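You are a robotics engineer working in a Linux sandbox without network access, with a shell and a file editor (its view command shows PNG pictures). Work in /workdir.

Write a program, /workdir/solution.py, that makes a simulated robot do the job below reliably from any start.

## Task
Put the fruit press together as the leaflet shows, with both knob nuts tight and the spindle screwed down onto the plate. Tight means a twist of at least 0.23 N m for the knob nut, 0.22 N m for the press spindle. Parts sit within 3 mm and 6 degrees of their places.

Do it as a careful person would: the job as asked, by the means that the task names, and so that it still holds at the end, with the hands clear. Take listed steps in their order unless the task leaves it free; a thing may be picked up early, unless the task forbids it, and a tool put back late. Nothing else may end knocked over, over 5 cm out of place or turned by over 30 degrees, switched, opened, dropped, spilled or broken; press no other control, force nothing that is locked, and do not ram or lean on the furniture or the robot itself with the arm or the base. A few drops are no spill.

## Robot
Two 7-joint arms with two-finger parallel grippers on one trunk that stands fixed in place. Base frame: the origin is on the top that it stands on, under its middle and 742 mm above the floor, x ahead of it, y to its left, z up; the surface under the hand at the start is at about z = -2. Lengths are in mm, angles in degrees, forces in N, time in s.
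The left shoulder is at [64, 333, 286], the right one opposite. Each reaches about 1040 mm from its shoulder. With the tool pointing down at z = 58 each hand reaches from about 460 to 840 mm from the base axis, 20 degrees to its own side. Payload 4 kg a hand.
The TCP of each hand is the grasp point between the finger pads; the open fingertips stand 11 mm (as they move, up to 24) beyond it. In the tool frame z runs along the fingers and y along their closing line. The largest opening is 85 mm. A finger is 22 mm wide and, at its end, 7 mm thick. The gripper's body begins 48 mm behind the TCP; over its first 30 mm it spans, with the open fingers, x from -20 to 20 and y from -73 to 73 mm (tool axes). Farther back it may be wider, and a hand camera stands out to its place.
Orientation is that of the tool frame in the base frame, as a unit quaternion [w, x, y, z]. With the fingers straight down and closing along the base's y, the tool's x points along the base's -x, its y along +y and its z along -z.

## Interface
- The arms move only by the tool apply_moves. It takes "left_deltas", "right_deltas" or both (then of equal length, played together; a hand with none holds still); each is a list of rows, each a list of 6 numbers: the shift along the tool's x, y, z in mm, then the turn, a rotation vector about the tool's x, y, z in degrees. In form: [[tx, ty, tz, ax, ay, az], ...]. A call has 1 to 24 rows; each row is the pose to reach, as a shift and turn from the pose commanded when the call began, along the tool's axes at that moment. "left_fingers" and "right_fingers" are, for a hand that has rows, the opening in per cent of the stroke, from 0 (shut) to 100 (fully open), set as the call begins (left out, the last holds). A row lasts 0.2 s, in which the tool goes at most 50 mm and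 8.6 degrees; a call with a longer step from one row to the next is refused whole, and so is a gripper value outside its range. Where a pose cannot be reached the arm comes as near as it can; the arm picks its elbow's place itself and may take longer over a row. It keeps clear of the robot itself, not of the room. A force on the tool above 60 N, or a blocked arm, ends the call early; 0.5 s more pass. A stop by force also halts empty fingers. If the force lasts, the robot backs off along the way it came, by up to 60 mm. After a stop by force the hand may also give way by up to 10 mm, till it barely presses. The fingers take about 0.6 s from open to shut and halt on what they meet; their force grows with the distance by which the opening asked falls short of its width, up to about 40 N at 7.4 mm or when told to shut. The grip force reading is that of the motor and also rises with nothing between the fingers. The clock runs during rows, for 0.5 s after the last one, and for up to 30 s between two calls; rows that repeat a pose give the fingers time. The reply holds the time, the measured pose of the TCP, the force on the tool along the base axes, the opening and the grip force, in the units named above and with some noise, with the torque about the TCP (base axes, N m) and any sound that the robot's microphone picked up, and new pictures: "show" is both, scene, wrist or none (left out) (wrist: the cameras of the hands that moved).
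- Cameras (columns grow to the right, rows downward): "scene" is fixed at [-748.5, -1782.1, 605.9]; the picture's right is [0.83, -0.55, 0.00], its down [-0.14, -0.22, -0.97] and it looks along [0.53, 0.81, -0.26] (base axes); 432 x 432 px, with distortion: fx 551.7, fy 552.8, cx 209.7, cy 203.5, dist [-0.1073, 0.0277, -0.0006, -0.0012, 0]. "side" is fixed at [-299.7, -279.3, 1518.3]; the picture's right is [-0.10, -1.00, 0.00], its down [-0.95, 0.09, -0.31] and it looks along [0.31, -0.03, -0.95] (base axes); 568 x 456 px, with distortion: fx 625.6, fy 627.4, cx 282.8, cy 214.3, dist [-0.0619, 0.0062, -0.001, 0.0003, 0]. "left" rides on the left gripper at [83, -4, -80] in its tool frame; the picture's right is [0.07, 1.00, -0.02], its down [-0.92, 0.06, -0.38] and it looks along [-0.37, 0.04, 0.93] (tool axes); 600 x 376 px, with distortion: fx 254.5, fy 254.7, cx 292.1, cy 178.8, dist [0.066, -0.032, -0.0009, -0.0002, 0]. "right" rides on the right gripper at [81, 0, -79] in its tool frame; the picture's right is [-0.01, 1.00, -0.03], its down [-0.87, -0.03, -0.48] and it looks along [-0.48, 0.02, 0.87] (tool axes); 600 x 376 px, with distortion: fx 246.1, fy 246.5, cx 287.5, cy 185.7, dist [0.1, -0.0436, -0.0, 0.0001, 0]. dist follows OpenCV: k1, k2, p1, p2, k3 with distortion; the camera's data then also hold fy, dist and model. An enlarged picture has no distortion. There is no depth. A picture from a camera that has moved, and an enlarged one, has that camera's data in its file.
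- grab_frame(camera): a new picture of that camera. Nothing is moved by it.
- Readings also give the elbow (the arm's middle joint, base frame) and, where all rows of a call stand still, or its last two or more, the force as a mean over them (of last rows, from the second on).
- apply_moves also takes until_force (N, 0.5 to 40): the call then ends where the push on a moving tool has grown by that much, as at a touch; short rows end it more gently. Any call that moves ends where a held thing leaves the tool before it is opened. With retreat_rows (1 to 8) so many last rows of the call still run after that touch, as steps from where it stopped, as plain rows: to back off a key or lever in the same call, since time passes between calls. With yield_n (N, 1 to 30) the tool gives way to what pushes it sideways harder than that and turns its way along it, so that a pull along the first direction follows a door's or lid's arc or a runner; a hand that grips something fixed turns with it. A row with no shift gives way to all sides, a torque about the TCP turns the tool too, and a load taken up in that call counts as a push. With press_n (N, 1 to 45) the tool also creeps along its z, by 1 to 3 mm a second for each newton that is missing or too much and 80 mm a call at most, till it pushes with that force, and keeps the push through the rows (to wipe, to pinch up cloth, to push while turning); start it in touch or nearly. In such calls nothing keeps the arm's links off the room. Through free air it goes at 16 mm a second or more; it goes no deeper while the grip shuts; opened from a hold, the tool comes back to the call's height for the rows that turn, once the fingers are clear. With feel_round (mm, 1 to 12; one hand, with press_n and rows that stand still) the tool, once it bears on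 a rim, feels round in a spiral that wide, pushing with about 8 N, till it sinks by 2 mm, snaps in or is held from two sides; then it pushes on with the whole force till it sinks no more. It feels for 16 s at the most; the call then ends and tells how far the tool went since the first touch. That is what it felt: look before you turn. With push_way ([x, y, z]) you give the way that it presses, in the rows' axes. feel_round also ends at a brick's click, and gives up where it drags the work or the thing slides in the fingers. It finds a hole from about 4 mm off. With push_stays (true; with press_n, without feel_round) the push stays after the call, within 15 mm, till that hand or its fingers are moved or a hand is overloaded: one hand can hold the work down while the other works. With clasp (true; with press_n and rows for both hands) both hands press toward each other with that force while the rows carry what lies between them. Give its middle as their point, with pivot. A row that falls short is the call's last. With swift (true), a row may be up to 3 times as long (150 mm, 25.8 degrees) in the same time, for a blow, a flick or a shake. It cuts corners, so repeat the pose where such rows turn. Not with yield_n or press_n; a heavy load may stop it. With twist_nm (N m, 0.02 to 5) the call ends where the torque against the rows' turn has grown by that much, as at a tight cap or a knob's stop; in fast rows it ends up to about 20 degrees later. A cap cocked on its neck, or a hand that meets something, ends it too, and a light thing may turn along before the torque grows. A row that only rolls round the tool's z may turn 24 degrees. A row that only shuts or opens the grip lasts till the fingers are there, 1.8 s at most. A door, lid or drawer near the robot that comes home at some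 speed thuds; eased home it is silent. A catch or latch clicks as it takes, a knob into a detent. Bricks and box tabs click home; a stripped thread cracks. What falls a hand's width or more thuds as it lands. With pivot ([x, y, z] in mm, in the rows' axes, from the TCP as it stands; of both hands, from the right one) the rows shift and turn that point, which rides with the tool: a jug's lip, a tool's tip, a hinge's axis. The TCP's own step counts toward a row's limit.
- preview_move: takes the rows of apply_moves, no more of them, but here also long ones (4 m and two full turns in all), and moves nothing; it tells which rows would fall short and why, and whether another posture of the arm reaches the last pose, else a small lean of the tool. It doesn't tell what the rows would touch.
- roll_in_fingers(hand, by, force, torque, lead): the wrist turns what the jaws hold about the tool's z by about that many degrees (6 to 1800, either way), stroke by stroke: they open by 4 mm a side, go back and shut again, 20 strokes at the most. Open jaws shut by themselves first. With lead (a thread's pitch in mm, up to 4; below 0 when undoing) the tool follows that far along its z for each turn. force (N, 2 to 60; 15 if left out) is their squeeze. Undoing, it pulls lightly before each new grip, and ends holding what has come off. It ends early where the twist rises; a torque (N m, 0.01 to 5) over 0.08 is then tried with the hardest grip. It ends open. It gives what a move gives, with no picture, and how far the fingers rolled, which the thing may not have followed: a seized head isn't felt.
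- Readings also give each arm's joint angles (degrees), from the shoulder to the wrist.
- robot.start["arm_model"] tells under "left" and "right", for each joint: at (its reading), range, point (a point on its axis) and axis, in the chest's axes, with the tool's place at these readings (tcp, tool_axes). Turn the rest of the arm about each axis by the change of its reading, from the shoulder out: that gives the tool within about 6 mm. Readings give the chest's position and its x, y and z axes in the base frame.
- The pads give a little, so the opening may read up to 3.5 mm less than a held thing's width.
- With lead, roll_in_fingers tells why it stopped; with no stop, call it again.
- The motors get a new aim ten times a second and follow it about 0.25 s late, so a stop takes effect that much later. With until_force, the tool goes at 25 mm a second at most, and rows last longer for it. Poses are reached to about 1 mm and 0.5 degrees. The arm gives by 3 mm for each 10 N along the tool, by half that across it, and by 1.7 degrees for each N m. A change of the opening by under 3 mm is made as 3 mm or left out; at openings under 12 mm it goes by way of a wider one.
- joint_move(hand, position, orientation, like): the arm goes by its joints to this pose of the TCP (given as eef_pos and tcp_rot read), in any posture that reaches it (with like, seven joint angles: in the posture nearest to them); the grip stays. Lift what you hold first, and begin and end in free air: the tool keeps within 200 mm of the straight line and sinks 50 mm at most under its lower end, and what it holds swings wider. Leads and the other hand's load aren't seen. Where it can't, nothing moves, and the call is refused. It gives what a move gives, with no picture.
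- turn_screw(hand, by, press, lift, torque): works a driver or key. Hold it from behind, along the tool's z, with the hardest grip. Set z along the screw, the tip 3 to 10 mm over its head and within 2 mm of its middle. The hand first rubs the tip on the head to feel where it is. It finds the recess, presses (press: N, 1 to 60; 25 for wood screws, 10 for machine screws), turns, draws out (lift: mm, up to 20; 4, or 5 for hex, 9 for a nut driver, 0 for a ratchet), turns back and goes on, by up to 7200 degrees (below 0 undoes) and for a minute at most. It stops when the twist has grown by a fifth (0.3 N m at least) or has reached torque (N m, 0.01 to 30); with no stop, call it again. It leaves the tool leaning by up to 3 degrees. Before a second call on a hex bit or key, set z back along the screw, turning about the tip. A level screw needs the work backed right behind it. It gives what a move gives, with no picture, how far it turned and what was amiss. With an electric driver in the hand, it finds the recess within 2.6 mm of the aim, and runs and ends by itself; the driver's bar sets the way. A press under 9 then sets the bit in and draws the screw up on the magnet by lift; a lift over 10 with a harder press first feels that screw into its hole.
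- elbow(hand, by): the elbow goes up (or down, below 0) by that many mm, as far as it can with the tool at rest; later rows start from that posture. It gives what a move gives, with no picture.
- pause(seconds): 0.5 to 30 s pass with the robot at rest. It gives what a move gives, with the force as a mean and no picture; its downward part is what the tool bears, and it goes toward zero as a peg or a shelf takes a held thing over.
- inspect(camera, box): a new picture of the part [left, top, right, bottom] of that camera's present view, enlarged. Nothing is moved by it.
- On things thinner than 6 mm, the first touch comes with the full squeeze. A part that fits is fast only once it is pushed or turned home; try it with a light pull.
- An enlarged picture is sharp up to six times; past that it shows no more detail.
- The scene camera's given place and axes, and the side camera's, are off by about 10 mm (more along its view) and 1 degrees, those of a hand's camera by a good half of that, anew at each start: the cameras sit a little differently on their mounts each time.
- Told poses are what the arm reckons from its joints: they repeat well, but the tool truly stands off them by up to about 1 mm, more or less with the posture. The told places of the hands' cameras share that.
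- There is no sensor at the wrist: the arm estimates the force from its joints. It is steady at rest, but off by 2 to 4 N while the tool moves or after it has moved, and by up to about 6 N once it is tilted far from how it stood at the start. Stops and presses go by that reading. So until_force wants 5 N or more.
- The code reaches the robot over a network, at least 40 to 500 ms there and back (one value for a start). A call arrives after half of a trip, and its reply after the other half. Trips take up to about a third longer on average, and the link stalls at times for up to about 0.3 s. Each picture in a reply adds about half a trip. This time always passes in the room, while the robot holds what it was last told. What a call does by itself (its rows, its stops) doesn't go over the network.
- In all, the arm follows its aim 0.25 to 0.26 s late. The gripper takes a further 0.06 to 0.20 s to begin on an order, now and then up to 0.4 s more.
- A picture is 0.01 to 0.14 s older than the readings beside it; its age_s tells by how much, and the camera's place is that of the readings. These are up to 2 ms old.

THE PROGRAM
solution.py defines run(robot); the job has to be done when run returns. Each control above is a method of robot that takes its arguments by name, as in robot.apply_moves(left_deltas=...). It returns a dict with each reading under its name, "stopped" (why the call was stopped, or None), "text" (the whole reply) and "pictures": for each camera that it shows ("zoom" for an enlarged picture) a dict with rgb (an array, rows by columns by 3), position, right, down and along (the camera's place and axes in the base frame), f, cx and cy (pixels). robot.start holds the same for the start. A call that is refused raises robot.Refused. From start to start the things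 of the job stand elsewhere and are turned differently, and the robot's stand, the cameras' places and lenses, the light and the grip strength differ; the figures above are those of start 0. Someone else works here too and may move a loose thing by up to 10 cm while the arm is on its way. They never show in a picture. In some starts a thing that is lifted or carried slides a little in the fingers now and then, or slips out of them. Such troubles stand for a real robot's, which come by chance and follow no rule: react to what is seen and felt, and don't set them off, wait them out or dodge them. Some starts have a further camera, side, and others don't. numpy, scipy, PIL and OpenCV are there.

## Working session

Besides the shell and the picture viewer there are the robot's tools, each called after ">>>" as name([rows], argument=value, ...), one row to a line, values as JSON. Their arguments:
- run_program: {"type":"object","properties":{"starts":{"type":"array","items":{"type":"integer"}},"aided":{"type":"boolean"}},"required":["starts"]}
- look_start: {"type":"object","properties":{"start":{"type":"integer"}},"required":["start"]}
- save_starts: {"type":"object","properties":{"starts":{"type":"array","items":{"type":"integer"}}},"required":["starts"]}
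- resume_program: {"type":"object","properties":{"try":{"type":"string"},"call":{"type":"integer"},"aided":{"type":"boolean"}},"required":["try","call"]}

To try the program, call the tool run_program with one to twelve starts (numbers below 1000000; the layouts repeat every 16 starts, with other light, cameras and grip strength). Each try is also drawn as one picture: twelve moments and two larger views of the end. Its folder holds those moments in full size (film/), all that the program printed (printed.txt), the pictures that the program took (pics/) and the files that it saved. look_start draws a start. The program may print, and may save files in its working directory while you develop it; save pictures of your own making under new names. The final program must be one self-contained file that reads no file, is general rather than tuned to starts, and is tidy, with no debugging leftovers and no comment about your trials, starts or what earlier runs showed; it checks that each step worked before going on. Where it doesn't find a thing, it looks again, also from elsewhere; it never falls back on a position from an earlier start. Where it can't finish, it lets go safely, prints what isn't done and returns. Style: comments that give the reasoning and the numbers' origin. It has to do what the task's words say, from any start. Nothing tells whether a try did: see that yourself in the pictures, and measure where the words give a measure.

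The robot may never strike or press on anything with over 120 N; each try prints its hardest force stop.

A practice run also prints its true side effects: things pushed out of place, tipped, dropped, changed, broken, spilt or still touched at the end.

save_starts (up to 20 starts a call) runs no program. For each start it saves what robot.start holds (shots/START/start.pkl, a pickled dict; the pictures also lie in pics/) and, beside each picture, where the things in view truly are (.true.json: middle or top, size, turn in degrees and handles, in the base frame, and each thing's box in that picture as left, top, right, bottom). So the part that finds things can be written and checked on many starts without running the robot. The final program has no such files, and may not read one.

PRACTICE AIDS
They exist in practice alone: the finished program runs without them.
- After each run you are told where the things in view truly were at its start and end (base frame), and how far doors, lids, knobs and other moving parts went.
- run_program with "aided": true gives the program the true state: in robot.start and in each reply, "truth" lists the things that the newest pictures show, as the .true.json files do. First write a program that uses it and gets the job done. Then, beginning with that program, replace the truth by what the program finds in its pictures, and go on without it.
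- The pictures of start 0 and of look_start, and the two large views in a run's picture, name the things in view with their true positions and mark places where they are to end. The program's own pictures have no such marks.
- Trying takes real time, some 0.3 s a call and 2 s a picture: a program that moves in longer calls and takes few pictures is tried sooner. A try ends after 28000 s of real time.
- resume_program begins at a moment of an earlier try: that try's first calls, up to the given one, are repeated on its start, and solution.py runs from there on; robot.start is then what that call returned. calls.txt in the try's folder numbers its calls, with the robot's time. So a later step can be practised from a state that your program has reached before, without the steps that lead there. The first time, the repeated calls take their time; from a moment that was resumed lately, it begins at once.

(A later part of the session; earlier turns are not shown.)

View /workdir/v/a.png

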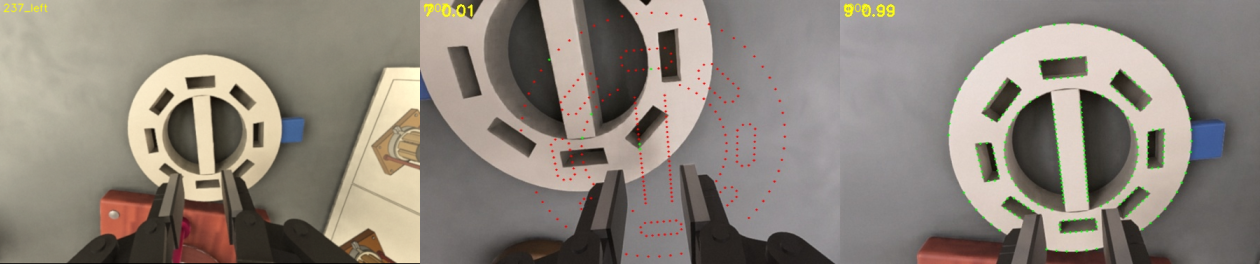

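```bash
cd /workdir && wc -l src/*.py && cat src/80_bench.py
```

```text
   105 src/10_geometry.py
    81 src/20_view.py
   146 src/30_edges.py
    81 src/40_search.py
    57 src/50_hand.py
   430 src/60_things.py
   240 src/70_arm.py
   427 src/80_bench.py
   666 src/90_job.py
  2233 total
# ------------------------------------------------------------------------------ the bench

class Bench:
    """What stands where, how to see it, and how to get a hand there."""

    SEEN = 0.42  # chance edges support up to a third of an outline, its own ones over half
    CLUTTER = 135  # the height of the funnel, the tallest thing that isn't part of the job

    def __init__(self, robot):
        self.robot = robot
        self.arms = [Arm(robot, "left"), Arm(robot, "right")]
        self.things, self.clutter = [], KDTree(np.empty((0, 2)))  # what is known, and where else something stands
        self.table, self.scale = 0.0, 1.0

    # Finding things

    def sweep(self, azimuths, spins, nod=True):
        """Views all round from one lookout for each arm. Nodding gives them other slants."""
        turning = {arm: -arm.side if arm.angles[6] > 0 else arm.side for arm in azimuths}
        for arm, azimuth in azimuths.items():
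            arm.swing(arm.station(azimuth, spins[0] * turning[arm]))
        shots = []
        for spin in spins:
            for shape in ((), (380, 400, -20), (240, 370, 25), ()) if nod and spin == 0 else ((),):
                shots.append(look_from({arm: arm.station(azimuth, spin * turning[arm], *shape)
                                        for arm, azimuth in azimuths.items()}))
        return shots

    def survey(self):
        """Looks over the table, calibrates both cameras and finds the scale and the press."""
        self.things = [Pole(Pose())]
        left, right = sorted(self.arms, key=lambda arm: arm.name)
        for arm in self.arms:
            arm.unpark()
        look_from({arm: arm.aim.raised(max(0, 330 - arm.pose.p[2])) for arm in self.arms})
        spins = (140, 70, 0, -70, -140)
        shots = self.sweep({right: 0, left: -55}, spins) + self.sweep({left: 0, right: 55}, spins)
        for arm in self.arms:
            arm.calibrate([shot[arm] for shot in shots])
        views = [view for shot in shots for view in shot.values()]
        press = Press(Chart(views, (0, -650), (750, 650)).seek(Press.pattern, -4, 0.96, range(0, 360, 3))[0][1], 0.96)
        # The arm next to the press does most of the work, and the kit lies all round it.
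        self.arms.sort(key=lambda arm: np.linalg.norm(press.pose.p - arm.foot))
        main, helper = self.arms
        helper.swing(helper.station(0, -helper.side * helper.angles[6]))
        helper.park()
        views += [shot[main] for shot in self.sweep({main: 55 * main.side}, (100, 0, -100), nod=False)]
        self.chart = Chart(views, (-160, -950), (900, 950))
        self.gauge(views)
        self.press = self.find(Press)

    def gauge(self, views):
        """The table's height and the kit's scale, from the white ring, which shows best."""
        disc = np.vstack([arc(0 * UP, 74, BRIGHT, count=80), arc(0 * UP, 41, DARK, count=50)])
        _, top, scale = max(((*self.chart.seek(disc, z, scale, [0])[0], scale) for z in np.arange(9.0, 36, 4)
                             for scale in np.arange(0.88, 1.09, 0.025)), key=lambda found: found[0])
        _, pose = self.chart.seek(Ring.pattern, top.p[2] - Ring.TOP * scale, scale, range(0, 360, 6))[0]
        near = sorted((view for view in views if view.contains(view.project(pose.p), 20)),
                      key=lambda view: np.linalg.norm(view.eye.p - pose.p))[:14]
        x, _ = settle(lambda x, view: moved(Ring.face, pose @ upright(x[:3], x[3]), scale + x[4]),
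                      near, (3, 3, 3, 3, 0.02), 8, 0.6)
        self.table, self.scale = pose.p[2] + x[2], scale + x[4]

    def vacant(self, points, *without):
        """Whether points are away from the middles of all things known so far."""
        return np.all([apart(points, thing.pose.p) > 28 for thing in self.things if thing not in without], axis=0)

    def find(self, kind, where=None, lift=0.0):
        """Adds the best match of a kind in the survey."""
        yaws = np.arange(0, 360 / kind.symmetry, 3) if kind.symmetry else [0]
        _, pose = self.chart.seek(kind.pattern, self.table + lift * self.scale, self.scale, yaws, 1, where or self.vacant)[0]
        self.things.append(kind(pose, self.scale))
        return self.things[-1]

    def find_leaflet(self):
        """It stands behind the press and faces it, and it has a size of its own."""
        def behind(points):
            p = self.press.pose.inverse()(points)
            return (np.abs(p[..., 0] - 300) < 110) & (np.abs(p[..., 1]) < 250)
        yaws = self.press.pose.yaw + np.arange(-24, 25, 2)
        _, pose, size = max(((*self.chart.seek(Leaflet.pattern, self.table, size, yaws, 1, behind)[0], size)
                             for size in (0.93, 0.96, 0.99, 1.02)), key=lambda found: found[0])
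        self.things.append(Leaflet(pose, size))

    def map_table(self):
        """Notes the table's part between the things of the kit, its inner part, and the clutter:
        all that is neither known nor seen to be bare, such as the crate and the funnel."""
        cells, cell = self.chart.points(self.table)[::4, ::4], 4 * Chart.CELL

        def shrunk(area, by):
            return cell * distance_transform_edt(area) > by

        def beside(things):
            return np.any([Thing.distance(thing, cells) < 30 for thing in things], axis=0)
        kit = [thing for thing in self.things if not isinstance(thing, (Pole, Leaflet))]
        between = Delaunay([thing.pose.p[:2] for thing in kit]).find_simplex(cells[..., :2]) >= 0
        # Floor and lawn may look bare too, but at most thin bridges join them to the table.
        patches = label(shrunk(self.chart.bare(self.table)[::4, ::4] | between | beside(kit), 24))[0]
        table = patches == np.bincount(patches[between]).argmax()
        table = shrunk(~shrunk(~table, 24 + 30) | ~shrunk(~beside(self.obstacles(self.arms[0])), 30), 30)  # shadows close up
        self.between, self.inner, self.clutter = cells[between], cells[shrunk(table, 145)], KDTree(cells[~table, :2])

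    def visible(self, arm, view, thing):
        """The samples of a thing's outline that neither the fingers nor other things hide."""
        eye = view.eye.p
        outline = moved(thing.outline(thing.pose.inverse()(eye) / thing.scale), thing.pose, thing.scale)
        sight, spheres = outline[:, :3] - eye, finger_spheres(round(arm.opening))
        centres = view.tool(spheres[:, :3]) - eye
        share = np.clip(sight @ centres.T / (sight ** 2).sum(1, keepdims=True), 0, 1)
        shown = (np.linalg.norm(share[..., None] * sight[:, None] - centres, axis=-1) > spheres[:, 3]).all(1)
        along = outline[:, None, :3] - unit(sight)[:, None] * np.arange(4, 170, 4)[:, None]
        for other in self.things:
            if not (other is thing or other.lost or other.fallen) and other.distance(thing.pose.p) < 200:
                hit = (other.distance(along, solid_below=False) < -0.5) & (along[..., 2] < eye[2])
                shown &= ~hit.any(1)
        return outline[shown & view.contains(view.project(outline[:, :3]), 4)]

    def measure(self, arm, thing, spread, reach, frame=None, guesses=np.zeros((1, 6)), stances=(None,), fine=0.3):
        """Fits a thing's outline to a close picture, or to one from each of the hand's `stances`.
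        Returns its pose and the share that is seen.

        The fit starts from each of the `guesses` and has the leeway `spread`, both in mm and
        degrees along and about the axes of `frame`."""
        frame, sights, fits = frame or thing.pose, {}, [(thing.pose, 0.0)]

        def change(x):
            return frame @ Pose(x[:3], turn(*x[3:])) @ frame.inverse()
        for stance in stances:
            if stance:
                arm.go(stance, 25)
            view = arm.zoom(np.vstack([(change(guess) @ thing.pose)(thing.rims()) for guess in guesses]), reach + 3)
            sights[view] = self.visible(arm, view, thing)
        for guess in guesses if min(map(len, sights.values())) >= 15 else ():
            x, supports = settle(lambda x, view: moved(sights[view], change(guess + x)), list(sights), spread, reach, fine)
            shares = [weakest(view, moved(sights[view], change(guess + x)), support)
                      for view, support in zip(sights, supports)]
            fits.append((change(guess + x) @ thing.pose, np.mean(shares)))
        return max(fits, key=lambda fit: fit[1])

    def confirm(self, arm, thing, reach=3.0):
        """Updates a standing thing's pose from a close picture; False if it isn't there."""
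        spread = (reach / 2, reach / 2, 0.5, 0, 0, reach / 2 if thing.symmetry else 0)
        pose, seen = self.measure(arm, thing, spread, reach)
        if seen > self.SEEN:
            thing.pose = pose
        return seen > self.SEEN

    def recognise(self, thing, near, views):
        """Which form of a thing is at about the pose `near`: its merit, the form and its pose.

        Such rough outlines call for twice the usual tolerance, under which chance edges support
        up to half of them, and a tenth more if they may tip. Unless a view shows clearly more,
        the merit is 0."""
        floor = min(self.table + self.scale * np.array(thing.floors), key=lambda z: abs(z - near.p[2]))
        starts = [(upright((*near.p[:2], floor), near.yaw), 0)]
        if thing.cant:
            starts += [(upright(near.p, near.yaw) @ Pose(R=turn(*thing.cant * np.array(axis))), 1)
                       for axis in ((0, 0), (1, 0), (-1, 0), (0, 1), (0, -1))]

        def fit(form, pose, free):
            for reach in (18, 8, 3):  # its outline changes as it turns
                sights = {view: form.outline(pose.inverse()(view.eye.p) / self.scale) for view in views}
                x, supports = settle(lambda x, view: moved(sights[view], pose @ Pose(x[:3], turn(*x[3:])), self.scale),
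                                     views, (reach, reach, 0.5 + reach * free, 8 * free, 8 * free, 6), reach, 0.6)
                pose = pose @ Pose(x[:3], turn(*x[3:]))
            shares = [weakest(view, moved(sights[view], pose), support) - 0.1 * free for view, support in zip(views, supports)]
            return np.mean(shares) * (max(shares) > 0.65), form, pose
        return max((fit(form, start.spun(yaw), free) for form, (start, free) in product(thing.forms(), starts)
                    for yaw in (thing.yaws if form.symmetry else [0])), key=lambda found: found[0])

    def examine(self, thing, near):
        """Only from aslant does it show which face of a thing is up; False if it isn't there at all."""
        (arm, poses), views = self.lookouts(near.p, 200, 45), []
        for pose in poses:
            self.travel(arm, pose, STROKE)
            views.append(arm.zoom(near(np.vstack([form.rims() for form in thing.forms()])), 15))
        merit, form, pose = self.recognise(thing, near, views)
        thing.lost = True
        if merit:
            thing.found(form, pose)
        return not thing.lost

    def confirm_hold(self, arm):
        """Updates where the load sits in the fingers.

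        One picture tells little about distance, so a small shift is put down to sliding
        downward and swinging. A larger one is believed only if it fits clearly better, and
        then the distance has to be taken from the load's size in the picture after all."""
        thing, pads = arm.load, upright(arm.pose((0, 0, fingertip(arm.opening) - 10)), arm.pose.yaw)
        pose, seen = self.measure(arm, thing, (0.25, 1, 2, thing.sag, thing.swivel, 0.5), 4, pads)
        for enough, least, downs, swings in ((0.8, 0.5, (0, 5, 10), (0, -3, 3)),
                                             (0.6, 0.65, range(0, 21, 5), range(-20, 21, 4))):
            if seen < enough:
                slides = np.array([(x, 0, -down, 0, swing, 0) for x, down, swing in product((0, -4, 4), downs, swings)])
                slid, better = self.measure(arm, thing, (1, 1, 2, thing.sag, Thing.swivel, 0.5), 4, pads, slides)
                if better > max(least, seen + 0.1 + 0.01 * min(np.linalg.norm(slid.p - pose.p), 10)):
                    pose, seen = slid, better
        if seen > self.SEEN:
            shift, thing.pose = (pose @ thing.pose.inverse())(pads.p) - pads.p, pose
            if np.linalg.norm(shift) > 1:
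                thing.pose, _ = self.measure(arm, thing, (4, 1, 4, thing.sag, thing.swivel, 0.5), 2, pads, fine=0.08)
            arm.hold = arm.pose.inverse() @ thing.pose

    def pinpoint(self, thing, stance):
        """Updates a round thing's place from two opposite sides, so that what is left of the
        camera's error cancels; False if it isn't seen. stance(yaw) gives the hand's pose."""
        arm = self.arms[0]
        costs = np.array([self.effort(arm, stance(yaw), STROKE, 0, self.obstacles(arm)) for yaw in range(0, 360, 15)])
        costs = costs[:12] + costs[12:]
        if costs.min() == np.inf:
            raise Trouble(f"the hand can't look at the {thing.name} from two sides")
        sights = {}
        for pose, sign in sorted(((stance(15 * costs.argmin() + 90 + 90 * sign), sign) for sign in (-1, 1)),
                                 key=lambda side: abs(arm.joints(side[0])[6] - arm.angles[6])):
            self.travel(arm, pose, STROKE)
            view = arm.zoom(thing.pose(thing.rims()), 10)
            sights[view] = self.visible(arm, view, thing), sign
        if min(len(outline) for outline, _ in sights.values()) < 15:
            return False

        def fit(guess):
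            def trace(x, view):
                outline, sign = sights[view]
                return moved(outline, Pose(guess + x[:3] + sign * np.r_[x[3:], 0]))
            x, supports = settle(trace, list(sights), (2, 2, 4, 0.4, 0.4), 5)
            shares = [weakest(view, trace(x, view), support) for view, support in zip(sights, supports)]
            return guess + x[:3], np.mean(shares)
        shift, seen = max((fit(z * UP) for z in (0, -5, 5)), key=lambda found: found[1])
        if seen > self.SEEN:
            thing.pose = thing.pose.shifted(shift)
        return seen > self.SEEN

    def lookouts(self, point, distance=360, slant=0, arms=None):
        """The first of the arms that can look down on a point, with the easiest pose for that near
        a slant, and the easiest on another side."""
        def cost(yaw, angle):
            pose = arm.facing(point, distance, yaw, angle)
            sight = np.linspace(pose(arm.eye), point, 12)[:-3]
            hidden = any(other.distance(sight, solid_below=False).min() < 12 for other in obstacles)
            return self.effort(arm, pose, STROKE, 0, obstacles) + abs(abs(angle) - slant) / 5 + 6 * hidden
        for arm in arms or self.arms:
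            obstacles, poses = self.obstacles(arm), []
            sides = [min((cost(yaw, angle), yaw, angle) for angle in range(-45, 31, 15)) for yaw in range(0, 360, 20)]
            for pose in [arm.facing(point, distance, *side) for effort, *side in sorted(sides) if effort < np.inf]:
                wanted = not poses or len(poses) == 1 and abs(wrap(pose.yaw - poses[0].yaw)) > 75
                if wanted and self.accessible(arm, pose, STROKE):
                    poses.append(pose)
            if poses:
                return arm, poses
        raise Trouble("neither hand can get to where it would have to look from")

    def clearance(self, points, *without):
        """How far it is to the next thing from 5 mm above these points."""
        others = self.obstacles(self.arms[0], *without)
        return np.min([other.distance(points + 5 * UP, solid_below=False) for other in others], axis=0)

    def matches(self, thing, chart, forms, floors):
        """The best few places in a chart where one of these forms of a thing might rest."""
        def resting(points):
            clearance = self.clearance(points, thing)
            return (clearance > 3) & ((clearance < 7 + 3 * thing.cant) | (points[..., 2] == self.table))
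        matches, places = [], []
        for form, floor in product(forms, floors):
            yaws = np.arange(0, 360 / form.symmetry, 4) if form.symmetry else [0]
            matches += chart.seek(form.pattern, self.table + floor * self.scale, self.scale, yaws, 3, resting)
        least = max(0.1, 0.5 * max(score for score, _ in matches))
        for score, pose in sorted(matches, key=lambda match: -match[0]):
            if score > least and all(apart(pose.p, other.p) > 25 for other in places):
                places.append(pose)
        return places[:6]

    def spot_standing(self, arm, thing, chart):
        """Searches a chart for a thing that stands on the table, and checks the matches in close pictures."""
        last, fits = thing.pose, [(thing.pose, 0.0)]
        for thing.pose in self.matches(thing, chart, [thing], [0]) if thing in thing.forms() else ():
            fits.append(self.measure(arm, thing, (4, 4, 0.5, 0, 0, 4 * bool(thing.symmetry)), 8))
        thing.pose, (pose, seen) = last, max(fits, key=lambda fit: fit[1])
        if seen > 0.5:  # a thing that lies on its side, or tipped, may come close to that
            thing.found(thing, pose)

    def spot_lying(self, arm, thing, chart):
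        """The same for one that lies anyhow. A nut is always a dark spot, and from above the first
        three banks of a stave stand for all."""
        rims = np.vstack([form.rims() for form in thing.forms()])
        places = self.matches(thing, chart, [thing] if isinstance(thing, Nut) else thing.forms()[:4], thing.floors)
        fits = [self.recognise(thing, near, [arm.zoom(near(rims), 15)]) for near in places]
        for merit, _, pose in sorted(fits, key=lambda fit: -fit[0]):
            if not merit or self.examine(thing, pose):
                return

    def spot_holder(self, arm, thing, chart):
        """The same for a thing in a holder, which may have moved with all that stands in it."""
        for holder in self.things:
            if isinstance(holder, (Rack, Block)) and holder.distance(thing.pose.p) < 0:
                group = {other: other.pose for other in self.things if holder.distance(other.pose.p) < 0}
                origin = Pose(holder.pose.p).inverse()
                pattern = np.vstack([moved(member.pattern[member.pattern[:, 2] * member.scale <= member.height],
                                           origin @ member.pose, member.scale) for member in group])
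                matches = chart.seek(pattern, self.table, 1.0, range(-48, 49, 4), 2,
                                     lambda points: self.clearance(points, *group) > 30)
                for pose in [origin.inverse()] + [pose for score, pose in matches if score > 0.1]:
                    for member, old in group.items():
                        member.pose = pose @ origin @ old
                    if self.confirm(arm, thing, 8):
                        thing.found(thing, thing.pose)
                        return
                for member, old in group.items():
                    member.pose = old

    def refind(self, thing):
        """Looks for a thing from above its last place, then from above the rest of the table."""
        point, left, thing.lost, thing.fallen = thing.pose.p, self.inner, True, None
        while len(left):
            arm, poses = self.lookouts(point, arms=sorted(self.arms, key=lambda arm: arm.parked))
            for pose in poses:
                self.travel(arm, pose, STROKE)
                chart = Chart([arm.look()], point - 330, point + 330)
                for spot in (self.spot_holder, self.spot_standing, self.spot_lying):
                    spot(arm, thing, chart)
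                    if not thing.lost:
                        return
            left = left[apart(left, point) > 190]  # what the two pictures show between them, past the fingers
            point = min(left, key=lambda cell: apart(cell, thing.pose.p), default=None)
        raise Trouble(f"the {thing.name} is nowhere to be seen")

    # Keeping clear

    def obstacles(self, arm, *without):
        robot = [(Column if other.name == arm.name else ParkedArm)(Pose(other.foot)) for other in self.arms]
        forms = [thing.fallen or thing for thing in self.things]
        return [form for form in forms if form not in (arm.load, *without)] + robot

    def gaps(self, arm, pose, opening, obstacles):
        """How far hand, forearm and load would be from each obstacle, and last from the table."""
        centres, radii = arm.spheres(pose, opening)
        low = centres[:, 2] - radii
        gaps = []
        for thing in obstacles:
            near = (low < thing.pose.p[2] + thing.height + 40) & (apart(centres, thing.pose.p) < radii + thing.radius + 40)
            gaps.append((thing.distance(centres[near]) - radii[near]).min() if near.any() else 40)
        return np.minimum(gaps + [low.min() - self.table], 40)

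    def intrusion(self, arm, pose, opening):
        """How deep the arm or its load would dip into the space where clutter may stand."""
        centres, radii = arm.spheres(pose, opening)
        depths = self.table + self.CLUTTER - (centres[:, 2] - radii)
        return depths[self.clutter.query(centres[:, :2], distance_upper_bound=60)[0] < radii + 8].max(initial=0)

    def effort(self, arm, pose, opening, rise, obstacles):
        """How awkward it is to come down on a pose from `rise` above; infinite if impossible."""
        strain = max(arm.strain(pose), arm.strain(pose.raised(rise)))
        if strain == np.inf or pose.lean < 115:  # a hand that is nearly level brings the arm down among the things
            return np.inf
        gaps = self.gaps(arm, pose, opening, obstacles)
        if gaps.min() < 1:
            return np.inf
        return strain + (20 / gaps[:-1] - 0.5).sum() + self.intrusion(arm, pose, opening) / 15

    def route(self, arm, goal, opening, low=False):
        """The two corners of the lowest clear way up, across and down to a goal, or None."""
        obstacles = self.obstacles(arm)

        def lifted(pose, height, pull, veer):
            """The pose at that height, drawn toward the lookout circle till the arm can hold it.
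            Veering toward the circle's front takes it past the other arm."""
            home = arm.station((1 - veer) * bearing(pose.p - arm.foot), z=pose.p[2]).p - pose.p
            for share in np.linspace(pull, 1, 20):
                higher = pose.shifted(share * home).raised(max(0, height - pose.p[2]))
                if arm.strain(higher) < max(2.5, arm.strain(pose) + 0.1):
                    break
            return higher

        def room(poses, opening):
            if not all(map(arm.reaches, poses)):
                return -np.inf
            return min(self.gaps(arm, pose, opening, obstacles).min() for pose in poses)

        # The swing across is less exact than the straight legs, so it keeps 25 mm off if it can.
        hang = -(arm.aim.R @ arm.hold.p)[2] if arm.load else 24
        ends = np.minimum([room([arm.aim], arm.opening), room([goal], opening)], 20) - 1
        best, least = None, np.inf
        for veer, pull, height in product((0, 1), (0, 0.5, 1, 0.2), (40, 70) if low else range(self.CLUTTER + 35, 351, 30)):
            first, last = (lifted(pose, self.table + height + hang, pull, veer) for pose in (arm.aim, goal))
            if not (arm.reaches(first) and arm.reaches(last)):
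                continue
            a, b = arm.joints(first) + arm.angles - arm.joints(arm.aim), arm.joints(last)
            across = [arm.links(q)[2] for q in np.linspace(a, b, 2 + int(np.abs((b - a) * (3, 3, 3, 3, 1, 1, 1)).max() / 6))]
            if low and any(self.intrusion(arm, pose, opening) for pose in across):
                continue
            gaps = np.array([room(arm.way(first, 20), arm.opening), room(arm.way(goal, 20, last), opening),
                             room(across, min(arm.opening, opening))])
            if (gaps > np.minimum([*ends, max(ends.min(), 2)], (0, 0, 8))).all():
                lack = np.maximum(np.r_[ends, 25] - gaps, 0).sum()
                if lack < least - 2:
                    best, least = (first, last), lack
            if least < 2:
                break
        return best

    def accessible(self, arm, pose, opening):
        """Whether the empty hand has a clear way between its home and a pose."""
        double = copy(arm)
        double.imagine(arm.home, opening)
        return bool(self.route(double, pose, opening))

    def travel(self, arm, goal, opening=None, low=False):
        """Parks the other arm and takes a hand to a goal in free air, if need be by way of its home."""
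        for other in self.arms:
            if other is not arm and not other.parked:
                self.travel(other, other.home)
                other.park()
        arm.unpark()
        route = partial(self.route, arm, goal, arm.opening if opening is None else opening, low)
        corners = route()
        if not corners and goal is not arm.home:
            self.travel(arm, arm.home)
            corners = route()
        if not corners:
            raise Trouble(f"the {arm.name} hand has no clear way")
        if np.linalg.norm(corners[0].p - arm.aim.p) > 1:
            arm.go(corners[0], 30)
        if opening is not None and opening < arm.opening - 5:
            arm.set_fingers(opening)
        arm.swing(corners[1])
        arm.go(goal, 14, opening=opening)  # slow enough for a force stop to end under 120 N
```

```bash
cd /workdir && cat src/60_things.py
```

```text
# ------------------------------------------------------------------------------ the things
# All sizes were measured on the kit with the hand cameras. The whole kit is larger or smaller
# by one common factor, `scale`. A thing's frame lies in the middle of its foot.

Grip = namedtuple("Grip", "pose width opening cost")


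def box(x, y, length, width, bottom, top):
    return x, y, length / 2, width / 2, 0, bottom, top


def drum(x, y, radius, bottom, top):
    return x, y, 0, 0, radius, bottom, top


class Thing:
    """Something on the table. `blocks` enclose it; `pattern` is its outline from far above."""

    name, blocks, pattern, roll = "", (), None, 0
    symmetry = 1  # how many turns about its axis look alike; 0 for a round thing
    sag = 0.3  # by how many degrees it may droop across the pads
    swivel = 1.5  # by how many degrees it may swing between them
    rise = 25  # by how much it must be lifted to come free of its place
    play = 2.0  # by how much it may miss its counterpart and still slide in
    slack = 4.0  # by how much it may then seem too high
    retreat = 0  # by how much the open fingers must be drawn back before they can be lifted off it
    tumbles = False  # whether it would roll away or overturn after a high fall
    rests = {}  # each turn about its y axis with which it can lie, and one from which it sinks onto its next face
    banks = (0,)  # the turns about its length that it may have besides
    yaws = (0, 180)  # the turns that a search from afar leaves open
    floors = (0, 21, 49)  # the heights of what it may fall onto: the table, the board or the rack, and the ring
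    cant = 15  # by about how many degrees it is tipped if it lies partly on something else
    handles = ()  # where it is then taken: a point between the pads, their closing line, and the width

    def __init__(self, pose, scale=1.0):
        self.pose, self.scale = pose, scale
        self.stood = pose  # where it was last picked up
        self.lost = False  # it has left the fingers unasked, or wasn't where it should have been
        self.fallen = None  # its stand-in while it doesn't stand upright

    def outline(self, eye):
        """What an eye at this point of the thing's own frame sees of it."""
        return self.pattern

    def body(self, eye):
        """The same from any side, which takes all of its silhouette."""
        edges = np.vstack([self.silhouette(eye, ANY), self.outline(eye)])
        return edges[~screened(edges, eye, self.in_blocks)[0]]

    def silhouette(self, eye, cue):
        """The edges of its blocks that have its body on one side only."""
        parts = []
        for x, y, a, b, radius, *heights in self.blocks:
            ends = [np.array([x, y, z]) for z in heights]
            if radius:
                parts += [rod(*ends, radius, eye, cue, 2), *[arc(end, radius, cue, count=50) for end in ends]]
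            else:
                parts.append(solid([end + [(a, b, 0), (-a, b, 0), (-a, -b, 0), (a, -b, 0)] for end in ends], eye, 2))
        points, along = np.split(np.vstack(parts)[:, :6], 2, axis=1)
        aside = 1.5 * unit(np.cross(eye - points, along))
        left, right = (np.any(screened(points + way * aside, eye, self.in_blocks), axis=0) for way in (1, -1))
        return edge(points, np.where(left[:, None], along, -along), cue)[left != right]

    def in_blocks(self, points):
        """Whether points of its own frame lie a quarter of a millimetre or more within its blocks."""
        return self.distance(self.pose(self.scale * points), solid_below=False) < -0.25

    def rolled(self, roll, slant=np.eye(3)):
        """Where its frame goes when it is rolled about its middle, turned on by `slant`, and touches the table."""
        turned = Pose(R=slant @ turn(y=roll)) @ Pose(-self.height / 2 * UP)
        return turned.raised(-turned(self.rims())[:, 2].min())

    @lru_cache(maxsize=None)
    def forms(self):
        """Itself, and a stand-in for each way in which it can lie."""
        return [self, *[Fallen(self, roll, turn(x=bank)) for roll, bank in product(self.rests, self.banks)]]

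    def found(self, form, pose):
        """Takes note that one of its forms is at a pose."""
        self.pose, self.lost, self.fallen = pose, False, None
        if form.roll:
            self.fallen = Fallen(self, form.roll, turn(z=-pose.yaw) @ pose.R @ form.slant)
            self.pose = self.fallen.pose = upright((pose @ form.lie @ self.fallen.lie.inverse()).p, pose.yaw)

    def at(self, x=0.0, y=0.0, z=0.0, yaw=0.0):
        return self.pose @ upright(self.scale * np.array([x, y, z]), yaw)

    @property
    def height(self):
        return self.scale * max(block[6] for block in self.blocks)

    @property
    def radius(self):
        return self.scale * max(np.hypot(abs(x) + a, abs(y) + b) + r for x, y, a, b, r, _, _ in self.blocks)

    def distance(self, points, solid_below=True):
        """From points to its surface. To a hand that comes from above, all under it is solid."""
        blocks = np.array(self.blocks, float)
        p = self.pose.inverse()(points)[..., None, :] / self.scale
        off = np.abs(p[..., :2] - blocks[:, :2]) - blocks[:, 2:4]
        side = np.linalg.norm(np.maximum(off, 0), axis=-1) + np.minimum(off.max(-1), 0) - blocks[:, 4]
        under = -np.inf if solid_below else blocks[:, 5] - p[..., 2]
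        return self.scale * np.maximum(np.maximum(side, under), p[..., 2] - blocks[:, 6]).min(-1)

    def rims(self):
        """Points round the upper and lower edges of its blocks, in its own frame."""
        around = np.array([heading(a)[:2] for a in np.arange(0, 360, 22.5)])
        square = around / np.abs(around).max(1, keepdims=True)
        return self.scale * np.array([(*p, z) for x, y, a, b, r, bottom, top in self.blocks
                                      for p in (x, y) + square * (a, b) + around * r for z in (bottom, top)])

    def pinch(self, tip, yaw, tilt, width, spare, cost=0.0):
        """A grip on `width` with the middle of the fingertips at `tip`, from `spare` mm wider."""
        axes, width = hand_axes(yaw, tilt), width * self.scale
        return Grip(Pose(self.scale * np.array(tip) - fingertip(width) * axes[:, 2], axes),
                    width, width + spare, cost + abs(tilt) / 12)


def slanted(depth, yaw, tilt):
    """The way from a point between the pads to the fingertips `depth` beyond it."""
    return depth * hand_axes(yaw, tilt)[:, 2]


class Fallen(Thing):
    """Stands in for a thing that lies turned by `roll` and `slant`; unlike the thing's frame, this one is upright."""

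    retreat = 25

    def __init__(self, thing, roll, slant=np.eye(3)):
        super().__init__(thing.pose, thing.scale)
        self.thing, self.roll, self.slant, self.lie = thing, roll, slant, thing.rolled(roll, slant)
        self.name, self.play, self.slack = thing.name, thing.play, thing.slack
        self.symmetry, self.unscaled = 1 if roll % 180 else thing.symmetry, Pose(self.lie.p / self.scale, self.lie.R)
        rims = self.lie(thing.rims()).reshape(len(thing.blocks), -1, 3) / self.scale
        self.blocks = [box(*(low + high)[:2] / 2, *(high - low)[:2], low[2], high[2])
                       for low, high in zip(rims.min(1), rims.max(1))]
        self.pattern = moved(thing.silhouette(self.unscaled.inverse()(2000 * UP), thing.pattern[0, 6:]), self.unscaled)
        self.pattern[:, 2] = 6 * np.round(self.pattern[:, 2] / 6)  # each height takes a plane of the chart

    def outline(self, eye):
        return moved(self.thing.body(self.unscaled.inverse()(eye)), self.unscaled)

    def rims(self):
        return self.lie(self.thing.rims())

    def grips(self):
        """With the hand leaning far, and the fingertips' lowest corner at least 3 mm off the table."""
        grips = []
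        for (point, closing, width), side, tilt in product(self.thing.handles, (90, -90), range(-60, 61, 10)):
            point, closing = self.unscaled(point), self.lie.R @ closing
            yaw, bank = bearing(closing) + side, np.degrees(np.arcsin(np.clip(closing[2], -1, 1)))
            if abs(bank) < 55:
                grip = self.pinch(slanted(11, yaw, tilt) + max(0, 13.7 + abs(tilt) / 8 - point[2]) * UP, yaw, tilt, width, 16)
                banked = Pose(self.scale * point, turn(*bank * heading(bearing(closing) - 90)))
                grips.append(grip._replace(pose=banked @ grip.pose))
        return [grip for grip in grips if (self.distance((self.pose @ grip.pose)(PALM[:, :3])) > PALM[:, 3] + 8).all()]


class Press(Thing):
    """The base with its pan and posts; x points from the spout to the notch in the rim."""

    name = "press base"
    BOARD, FLOOR, RIM, SHOULDER, STUD = 20.7, 26, 45.1, 168, 202  # heights
    POSTS = (-103, 103)
    blocks = [box(7, 0, 193, 250, 0, BOARD), drum(0, 0, 80, 0, FLOOR), box(-95, 0, 34, 24, 0, 40),
              *[drum(0, y, r, 0, top) for y in POSTS for r, top in ((14, 29), (8, 168), (4, 202))]]
    board = np.vstack([rectangle((7, 0, BOARD), 193, 249.7, WARM, step=6),
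                       *[arc((7.4 + x, y, 21.2), 5.5, -WARM, count=8) for x in (-81, 81) for y in (-108.7, 108.7)]])
    pattern = np.vstack([board, arc(RIM * UP, 79.8, -WARM, count=80), rectangle((-92, 0, 29), 25, 16, -WARM),
                         *[arc((0, y, z), r, RED, count=12) for y in POSTS for z, r in ((29, 14), (166, 8))]])

    def outline(self, eye):
        parts = [self.board, arc(self.RIM * UP, 79.75, ANY, 90, 140), arc(self.RIM * UP, 79.75, ANY, -90, 140)]
        for y in self.POSTS:
            parts += [rod((0, y, 40), (0, y, 161), 7.9, eye, RED, 5), rod((0, y, 174), (0, y, 198), 3.9, eye, ANY)]
        return np.vstack(parts)


class Stud(Thing):
    """The threaded end of a post; its frame lies in the middle of its top face."""

    name, symmetry = "post's stud", 0
    blocks = [drum(0, 0, 4, -20, 0)]

    def outline(self, eye):
        """The thread's ridges could pass for the top face's rim; the post's red shoulder can't."""
        return np.vstack([arc(0 * UP, 3.0, ANY, count=24), rod(-9 * UP, -2 * UP, 4.0, eye, ANY, 1),
                          *[arc(-34.8 * UP, 7.9, RED, bearing(eye) + side, 56, 14) for side in (-118, 118)]])


class Ring(Thing):
    """The stave ring; x points to its blue tab."""

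    name = "stave ring"
    TOP, SLOTS = 23, 52
    blocks = [drum(0, 0, 74, 0, TOP), box(85, 0, 22, 22, 15, TOP)]
    hole = np.vstack([arc(TOP * UP, 41, DARK, 0, 140, 20), arc(TOP * UP, 41, DARK, 180, 140, 20),
                      line((8, -35, TOP), (8, 35, TOP), BRIGHT), line((-8, 35, TOP), (-8, -35, TOP), BRIGHT)])
    face = np.vstack([hole, arc(TOP * UP, 74, BRIGHT, 180, 335, 60),
                      *[rectangle(52 * heading(a) + 23 * UP, 9.9, 25.3, DARK, a, 4) for a in range(0, 360, 45)]])
    pattern = np.vstack([face, rectangle((85, 0, TOP), 22, 22, -WARM, step=1.5)])
    filled = False  # the staves hide its slots, and shade its hole

    def outline(self, eye):
        if not self.filled:
            return self.face
        tab = rectangle((85, 0, self.TOP), 22, 22, ANY, step=1.5)
        return np.vstack([edge(self.hole[:, :3], self.hole[:, 3:6], ANY), arc(self.TOP * UP, 74, BRIGHT, 180, 335, 90),
                          tab[tab[:, 0] > 76]])

    def grips(self):
        """By the bar across its middle. The bar runs from post to post, and so the hand must
        lean or stand off the middle for its camera to pass."""
        return [self.pinch(slanted(9, yaw, tilt) + (0, y, 16), yaw, tilt, 16, 10, abs(y) / 20)
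                for yaw in (90, -90) for tilt in range(-20, 26, 5) for y in (0, -6, 6, -12, 12)]


def stave_section(thickness, z):
    """Flat on the inside, and outside an arc round the basket's middle."""
    bow = [(thickness - 4.5 - 2.5 * (y / 17) ** 2, y, z) for y in (-17, -8.5, 0, 8.5, 17)]
    return np.array([(-4.5, -17, z), *bow, (-4.5, 17, z)])


class Stave(Thing):
    """A stave; x points to its curved outer side, and its frame lies under the tenon."""

    name, rise, play, slack = "stave", 30, 0.7, 8
    TENON, SHOULDER, TOP = 18, 85, 118
    blocks = [box(0, 0, 9, 24, 0, TENON), box(3.3, 0, 15.6, 34, TENON, SHOULDER), box(1, 0, 11, 34, SHOULDER, TOP)]
    PROFILE = np.array([(15.6, TENON), (15.6, SHOULDER), (11, SHOULDER), (11, 108), (6.5, TOP)])  # thickness, height
    pattern = polygon(stave_section(6.5, TOP), WARM)
    rests, banks = {90: 0}, tuple(range(0, 360, 45))
    handles = [*[((2, 0, z), (0, 1, 0), 34) for z in (30, 52, 75, 97)], *[((3.3, 0, z), (1, 0, 0), 15.6) for z in (35, 70)]]

    def in_wood(self, points):
        """Like `in_blocks`, but with its bow and its bevel."""
        x, y, z = np.moveaxis(points, -1, 0)
        outside = np.interp(z, self.PROFILE[:, 1], self.PROFILE[:, 0]) - 4.5 - 2.5 * (y / 17) ** 2
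        return np.min([x + 4.5, outside - x, 17 - np.abs(y), z - self.TENON, self.TOP - z], axis=0) > 0.25

    def outline(self, eye):
        """Its silhouette, its top face and the seam at the shoulder; the other creases hardly show."""
        tenon = np.array([(-4.5, -12, 0), (4.5, -12, 0), (4.5, 12, 0), (-4.5, 12, 0)])
        tenon = solid([tenon, tenon + self.TENON * UP], eye, 1.2)
        seam = stave_section(11, self.SHOULDER)[[5, 6, 0, 1]]
        edges = np.vstack([solid([stave_section(*level) for level in self.PROFILE], eye, 1.5), tenon[tenon[:, 2] < 16],
                           *[line(a, b, ANY, 1.5) for a, b in zip(seam, seam[1:])]])
        hidden, backed = screened(edges, eye, self.in_wood)
        level = (edges[:, 2] == self.TOP) | (edges[:, 2] == self.SHOULDER) & (edges[:, 0] < 4)
        return edges[~hidden & (level | ~backed)]

    body = outline

    def grips(self):
        """By the faces of its upper end, or, where no neighbour is in the way, by its edges."""
        return [self.pinch(slanted(12, yaw, tilt) + (1, 0, 103), yaw, tilt, width, 10, cost)
                for yaw, width, cost in ((90, 11, 0), (-90, 11, 0), (0, 34, 0.5), (180, 34, 0.5))
                for tilt in range(-48, 49, 8)]


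class Rack(Thing):
    name, symmetry = "stave rack", 2
    SEATS = [(27.7 * side, y, 4, 90 - 90 * side) for side in (-1, 1) for y in (-75, -25, 25, 75)]
    blocks = [box(0, 0, 100, 210, 0, 22)]
    pattern = np.vstack([rectangle(22 * UP, 100, 210, DARK, step=5),
                         *[moved(Stave.pattern, upright(seat[:3], seat[3])) for seat in SEATS]])


class Hoop(Thing):
    name, symmetry, sag = "iron hoop", 0, 3.0
    INNER, OUTER, TOP, BEVEL = 59.0, 62.15, 22.2, 1.5
    blocks = [drum(0, 0, OUTER, 0, TOP)]
    # From afar and aslant, the thin wall looks like a band some 10 mm wide.
    pattern = np.vstack([arc(11 * UP, 66, DARK, count=60), arc(11 * UP, 55.5, BRIGHT, count=60)])

    def distance(self, points, solid_below=True):
        inside = self.scale * self.INNER - np.linalg.norm(self.pose.inverse()(points)[..., :2], axis=-1)
        return np.maximum(super().distance(points, solid_below), inside)

    def outline(self, eye):
        near, away = bearing(eye), np.hypot(eye[0], eye[1])
        if away < max(self.INNER, eye[2] / 3):  # from overhead, its upper rim is all that the staves leave in sight
            return np.vstack([arc(self.TOP * UP, self.OUTER, DARK - WARM, count=60),
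                              arc(self.TOP * UP, self.INNER + self.BEVEL, DARK, count=60)])
        outer, inner = (2 * np.degrees(np.arccos(min(0.99, r / away))) for r in (self.OUTER, self.INNER))
        return np.vstack([arc(z * UP, r, cue, middle, 0.92 * span, int(span / 5)) for z, r, cue, middle, span in (
            (0, self.OUTER, DARK, near, outer), (self.TOP, self.OUTER, DARK, near + 180, 360 - outer),
            (self.TOP - self.BEVEL, self.INNER, BRIGHT, near, inner),
            (self.BEVEL, self.INNER, BRIGHT, near + 180, 360 - inner))])

    def grips(self):
        """By the upper 9 mm of its wall, so that the rest can pass over the staves' bevels."""
        return [self.pinch(60.65 * heading(a) + 13 * UP, a + side, tilt, 3, 16, abs(tilt) / 5)
                for a in range(0, 360, 20) for side in (90, -90) for tilt in (0, -12, 12)]


class Plate(Thing):
    name, symmetry, tumbles = "pressing plate", 0, True
    TOP = 103
    blocks = [drum(0, 0, 44, 0, 14), drum(0, 0, 13, 14, TOP)]
    pattern = np.vstack([arc(14 * UP, 44, WARM, count=50), arc(TOP * UP, 13, YELLOW, count=30)])
    rests, handles = {109: 30}, [(z * UP, (0, 1, 0), 26) for z in (50, 80)]  # on the rims of disc and cap

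    def outline(self, eye):
        cap = arc(102.5 * UP, 13, ANY)
        if np.hypot(eye[0], eye[1]) < 30:  # from overhead, the cap hides the stem
            return np.vstack([cap, arc(13.5 * UP, 43.8, ANY, count=24)])
        return np.vstack([cap, arc(13.5 * UP, 43.8, ANY, count=50), rod(30 * UP, 98 * UP, 13, eye, ANY)])

    def grips(self):
        return [self.pinch(slanted(11, yaw, tilt) + 91 * UP, yaw, tilt, 26, 14)
                for yaw in range(0, 360, 20) for tilt in range(-30, 31, 10)]


class Beam(Thing):
    name, symmetry, play, tumbles = "cross beam", 2, 1.2, True
    TOP, BUSH = 24, 32
    blocks = [box(0, 0, 36, 244, 0, TOP), drum(0, 0, 14, TOP, BUSH)]
    pattern = np.vstack([rectangle(TOP * UP, 36, 244, RED, step=5), arc(BUSH * UP, 14, YELLOW, count=20)])
    rests, handles = {90: 42}, [((-17, y, 12), UP, 24) for y in (-35, 35)]  # it balances at 54 degrees

    def outline(self, eye):
        return np.vstack([rectangle(self.TOP * UP, 35.6, 243.6, ANY, step=4), arc(self.BUSH * UP, 14.1, ANY),
                          arc(self.BUSH * UP, 9.6, ANY, count=24),
                          *[arc((0, y, self.TOP), 4.65, ANY, count=16) for y in Press.POSTS]])

    def grips(self):
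        return [self.pinch(slanted(8, yaw, tilt) + (0, y, 14), yaw, tilt, 36, 14, abs(y) / 20)
                for yaw in (90, -90) for tilt in range(-30, 31, 10) for y in (0, -30, 30, -55, 55)]


class Nut(Thing):
    """A lobed black knob; its brass core is flush with its top and stands out below as a boss."""

    name, symmetry, play, tumbles = "knob nut", 0, 1.2, True
    BOSS, TOP = 5, 18
    LEAD_IN, PITCH = 3.2, 1.3  # how far it drops onto its stud unturned, and then with each turn
    CREEP = 2.0  # a turn in degrees that adds some 0.3 N m once it is seated
    SCATTER = 0.2  # N m; of the twist's readings once it is seated
    DUCK = 0  # by how much the open fingers must rise to turn back round it
    blocks = [drum(0, 0, 9, 0, TOP), drum(0, 0, 16.2, BOSS, 17.2)]  # the lobes' mean radius, up to their bevel
    pattern = np.vstack([arc(14 * UP, 16.5, DARK, count=30), arc(TOP * UP, 9, WARM, count=30)])
    rests, handles = {180: 90, 90: 35}, [(11 * UP, (0, 1, 0), 33), (9 * UP, UP, TOP)]
    yaws, floors, cant = range(0, 360, 20), (0, Press.BOARD, Press.SHOULDER + Beam.TOP), 0

    def outline(self, eye):
        """The brass alone gives its place best."""
        return np.vstack([arc(self.TOP * UP, 9.05, BRIGHT + WARM / 2), arc(self.TOP * UP, 4.26, ANY, count=18)])

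    def body(self, eye):
        knob = self.silhouette(eye, DARK)
        edges = np.vstack([knob[np.hypot(*knob.T[:2]) > 10], self.outline(eye), arc(0 * UP, 9, ANY),
                           arc(0 * UP, 5, ANY, count=18), rod(0 * UP, self.BOSS * UP, 9, eye, ANY, 1)])
        return edges[~screened(edges, eye, self.in_blocks)[0]]

    def forms(self):
        """Only its whole body tells whether it is upright."""
        return [Fallen(self, 0), *super().forms()[1:]]

    def grips(self):
        """A lowered camera sees the brass ring almost edge on, so that is a last resort."""
        return [self.pinch(slanted(6, yaw, tilt) + (10 + abs(tilt) / 7) * UP, yaw, tilt, 33, 14, min(tilt, 0) ** 2 / 250)
                for yaw in range(0, 360, 20) for tilt in range(-40, 51, 10)]


class Spindle(Thing):
    """The press spindle; x runs along its handle."""

    name, symmetry, rise, play = "press spindle", 2, 48, 1.2
    sag = swivel = 0  # it hangs plumb, which is truer than what its short hub can show
    HANDLE, TOP = 84, 96
    LEAD_IN, PITCH, CREEP, SCATTER, DUCK = 5, 7.4, 0.7, 0.06, 30
    blocks = [drum(0, 0, 7, 0, 72), drum(0, 0, 12, 72, TOP), box(0, 0, 110, 16, 76, 92)]
    pattern = np.vstack([rectangle((34, 0, 86), 42, 16, YELLOW), rectangle((-34, 0, 86), 42, 16, YELLOW),
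                         arc(TOP * UP, 12, -WARM, count=30)])

    def outline(self, eye):
        """Hub and handle only; the handle hides the shaft from a hand that holds it."""
        parts = [arc(self.TOP * UP, 11.25, ANY)]
        for side in (-1, 1):
            parts += [rod((24 * side, 0, self.HANDLE), (50 * side, 0, self.HANDLE), 8, eye, ANY, 2),
                      moved(arc(0 * UP, 7, ANY, 180 * (side * eye[0] < 0), 120, 10),
                            Pose((54.5 * side, 0, self.HANDLE), turn(y=90)))]
        return np.vstack(parts)

    def grips(self):
        """By the hub, with the handle passing between the pads."""
        return [self.pinch(slanted(11, yaw, tilt) + self.HANDLE * UP, yaw, tilt, 24, 14)
                for yaw in (0, 180) for tilt in range(-32, 33, 8)]


class Block(Thing):
    """The block in which the spindle stands, its tip 6 above the table."""

    name, symmetry = "spindle's block", 4
    blocks = [box(0, 0, 80, 80, 0, 42)]
    pattern = np.vstack([rectangle(42 * UP, 80, 80, WARM, step=5), arc(102 * UP, 12, -WARM, count=30)])


class Leaflet(Thing):
    """The leaflet's stand, a tent whose front rises from x = -100 to the ridge at x = 0."""

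    name = "leaflet"
    # It is 436 wide and 276 high, but its printed frame may pass for its edge.
    blocks = [box(0, 0, 215 * (1 - z / 290), 478, 0, z + 30) for z in range(0, 280, 30)]
    # The white sheet hardly shows on a white table, but the square picture "from above" on it does.
    pattern = np.vstack([
        *[line((x, a, 2.76 * (x + 100)), (x, b, 2.76 * (x + 100)), cue, step)
          for x, a, b, cue, step in ((-100, 215, -215, BRIGHT, 6), (-93, -93, -175, DARK, 3), (-65, -175, -93, DARK, 3))],
        *[line((x + way, y, 2.76 * (x + 100)), (x - way, y, 2.76 * (x + 100)), cue, 2)
          for xs, sides, cue in (((-88, -72, -40), (218, -218), BRIGHT), ((-88, -72), (-93, -175), DARK))
          for x in xs for y, way in zip(sides, (12, -12))]])


class Pole(Thing):
    """The robot's camera pole with its foot and bracket; it leans backward."""

    blocks = [drum(0, 0, 60, 0, 20), drum(0, 0, 48, 0, 80), box(-20, 0, 170, 60, 0, 135), box(-120, 0, 260, 50, 0, 1500)]


class Column(Thing):
    """An arm's foot up to its shoulder, with the 15 mm that the robot itself keeps clear of it."""

    blocks = [box(0, 0, 106, 106, 0, 10), drum(0, 0, 62, 0, 340)]


class ParkedArm(Thing):
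    blocks = [drum(0, 0, 65, 0, 1500)]
```

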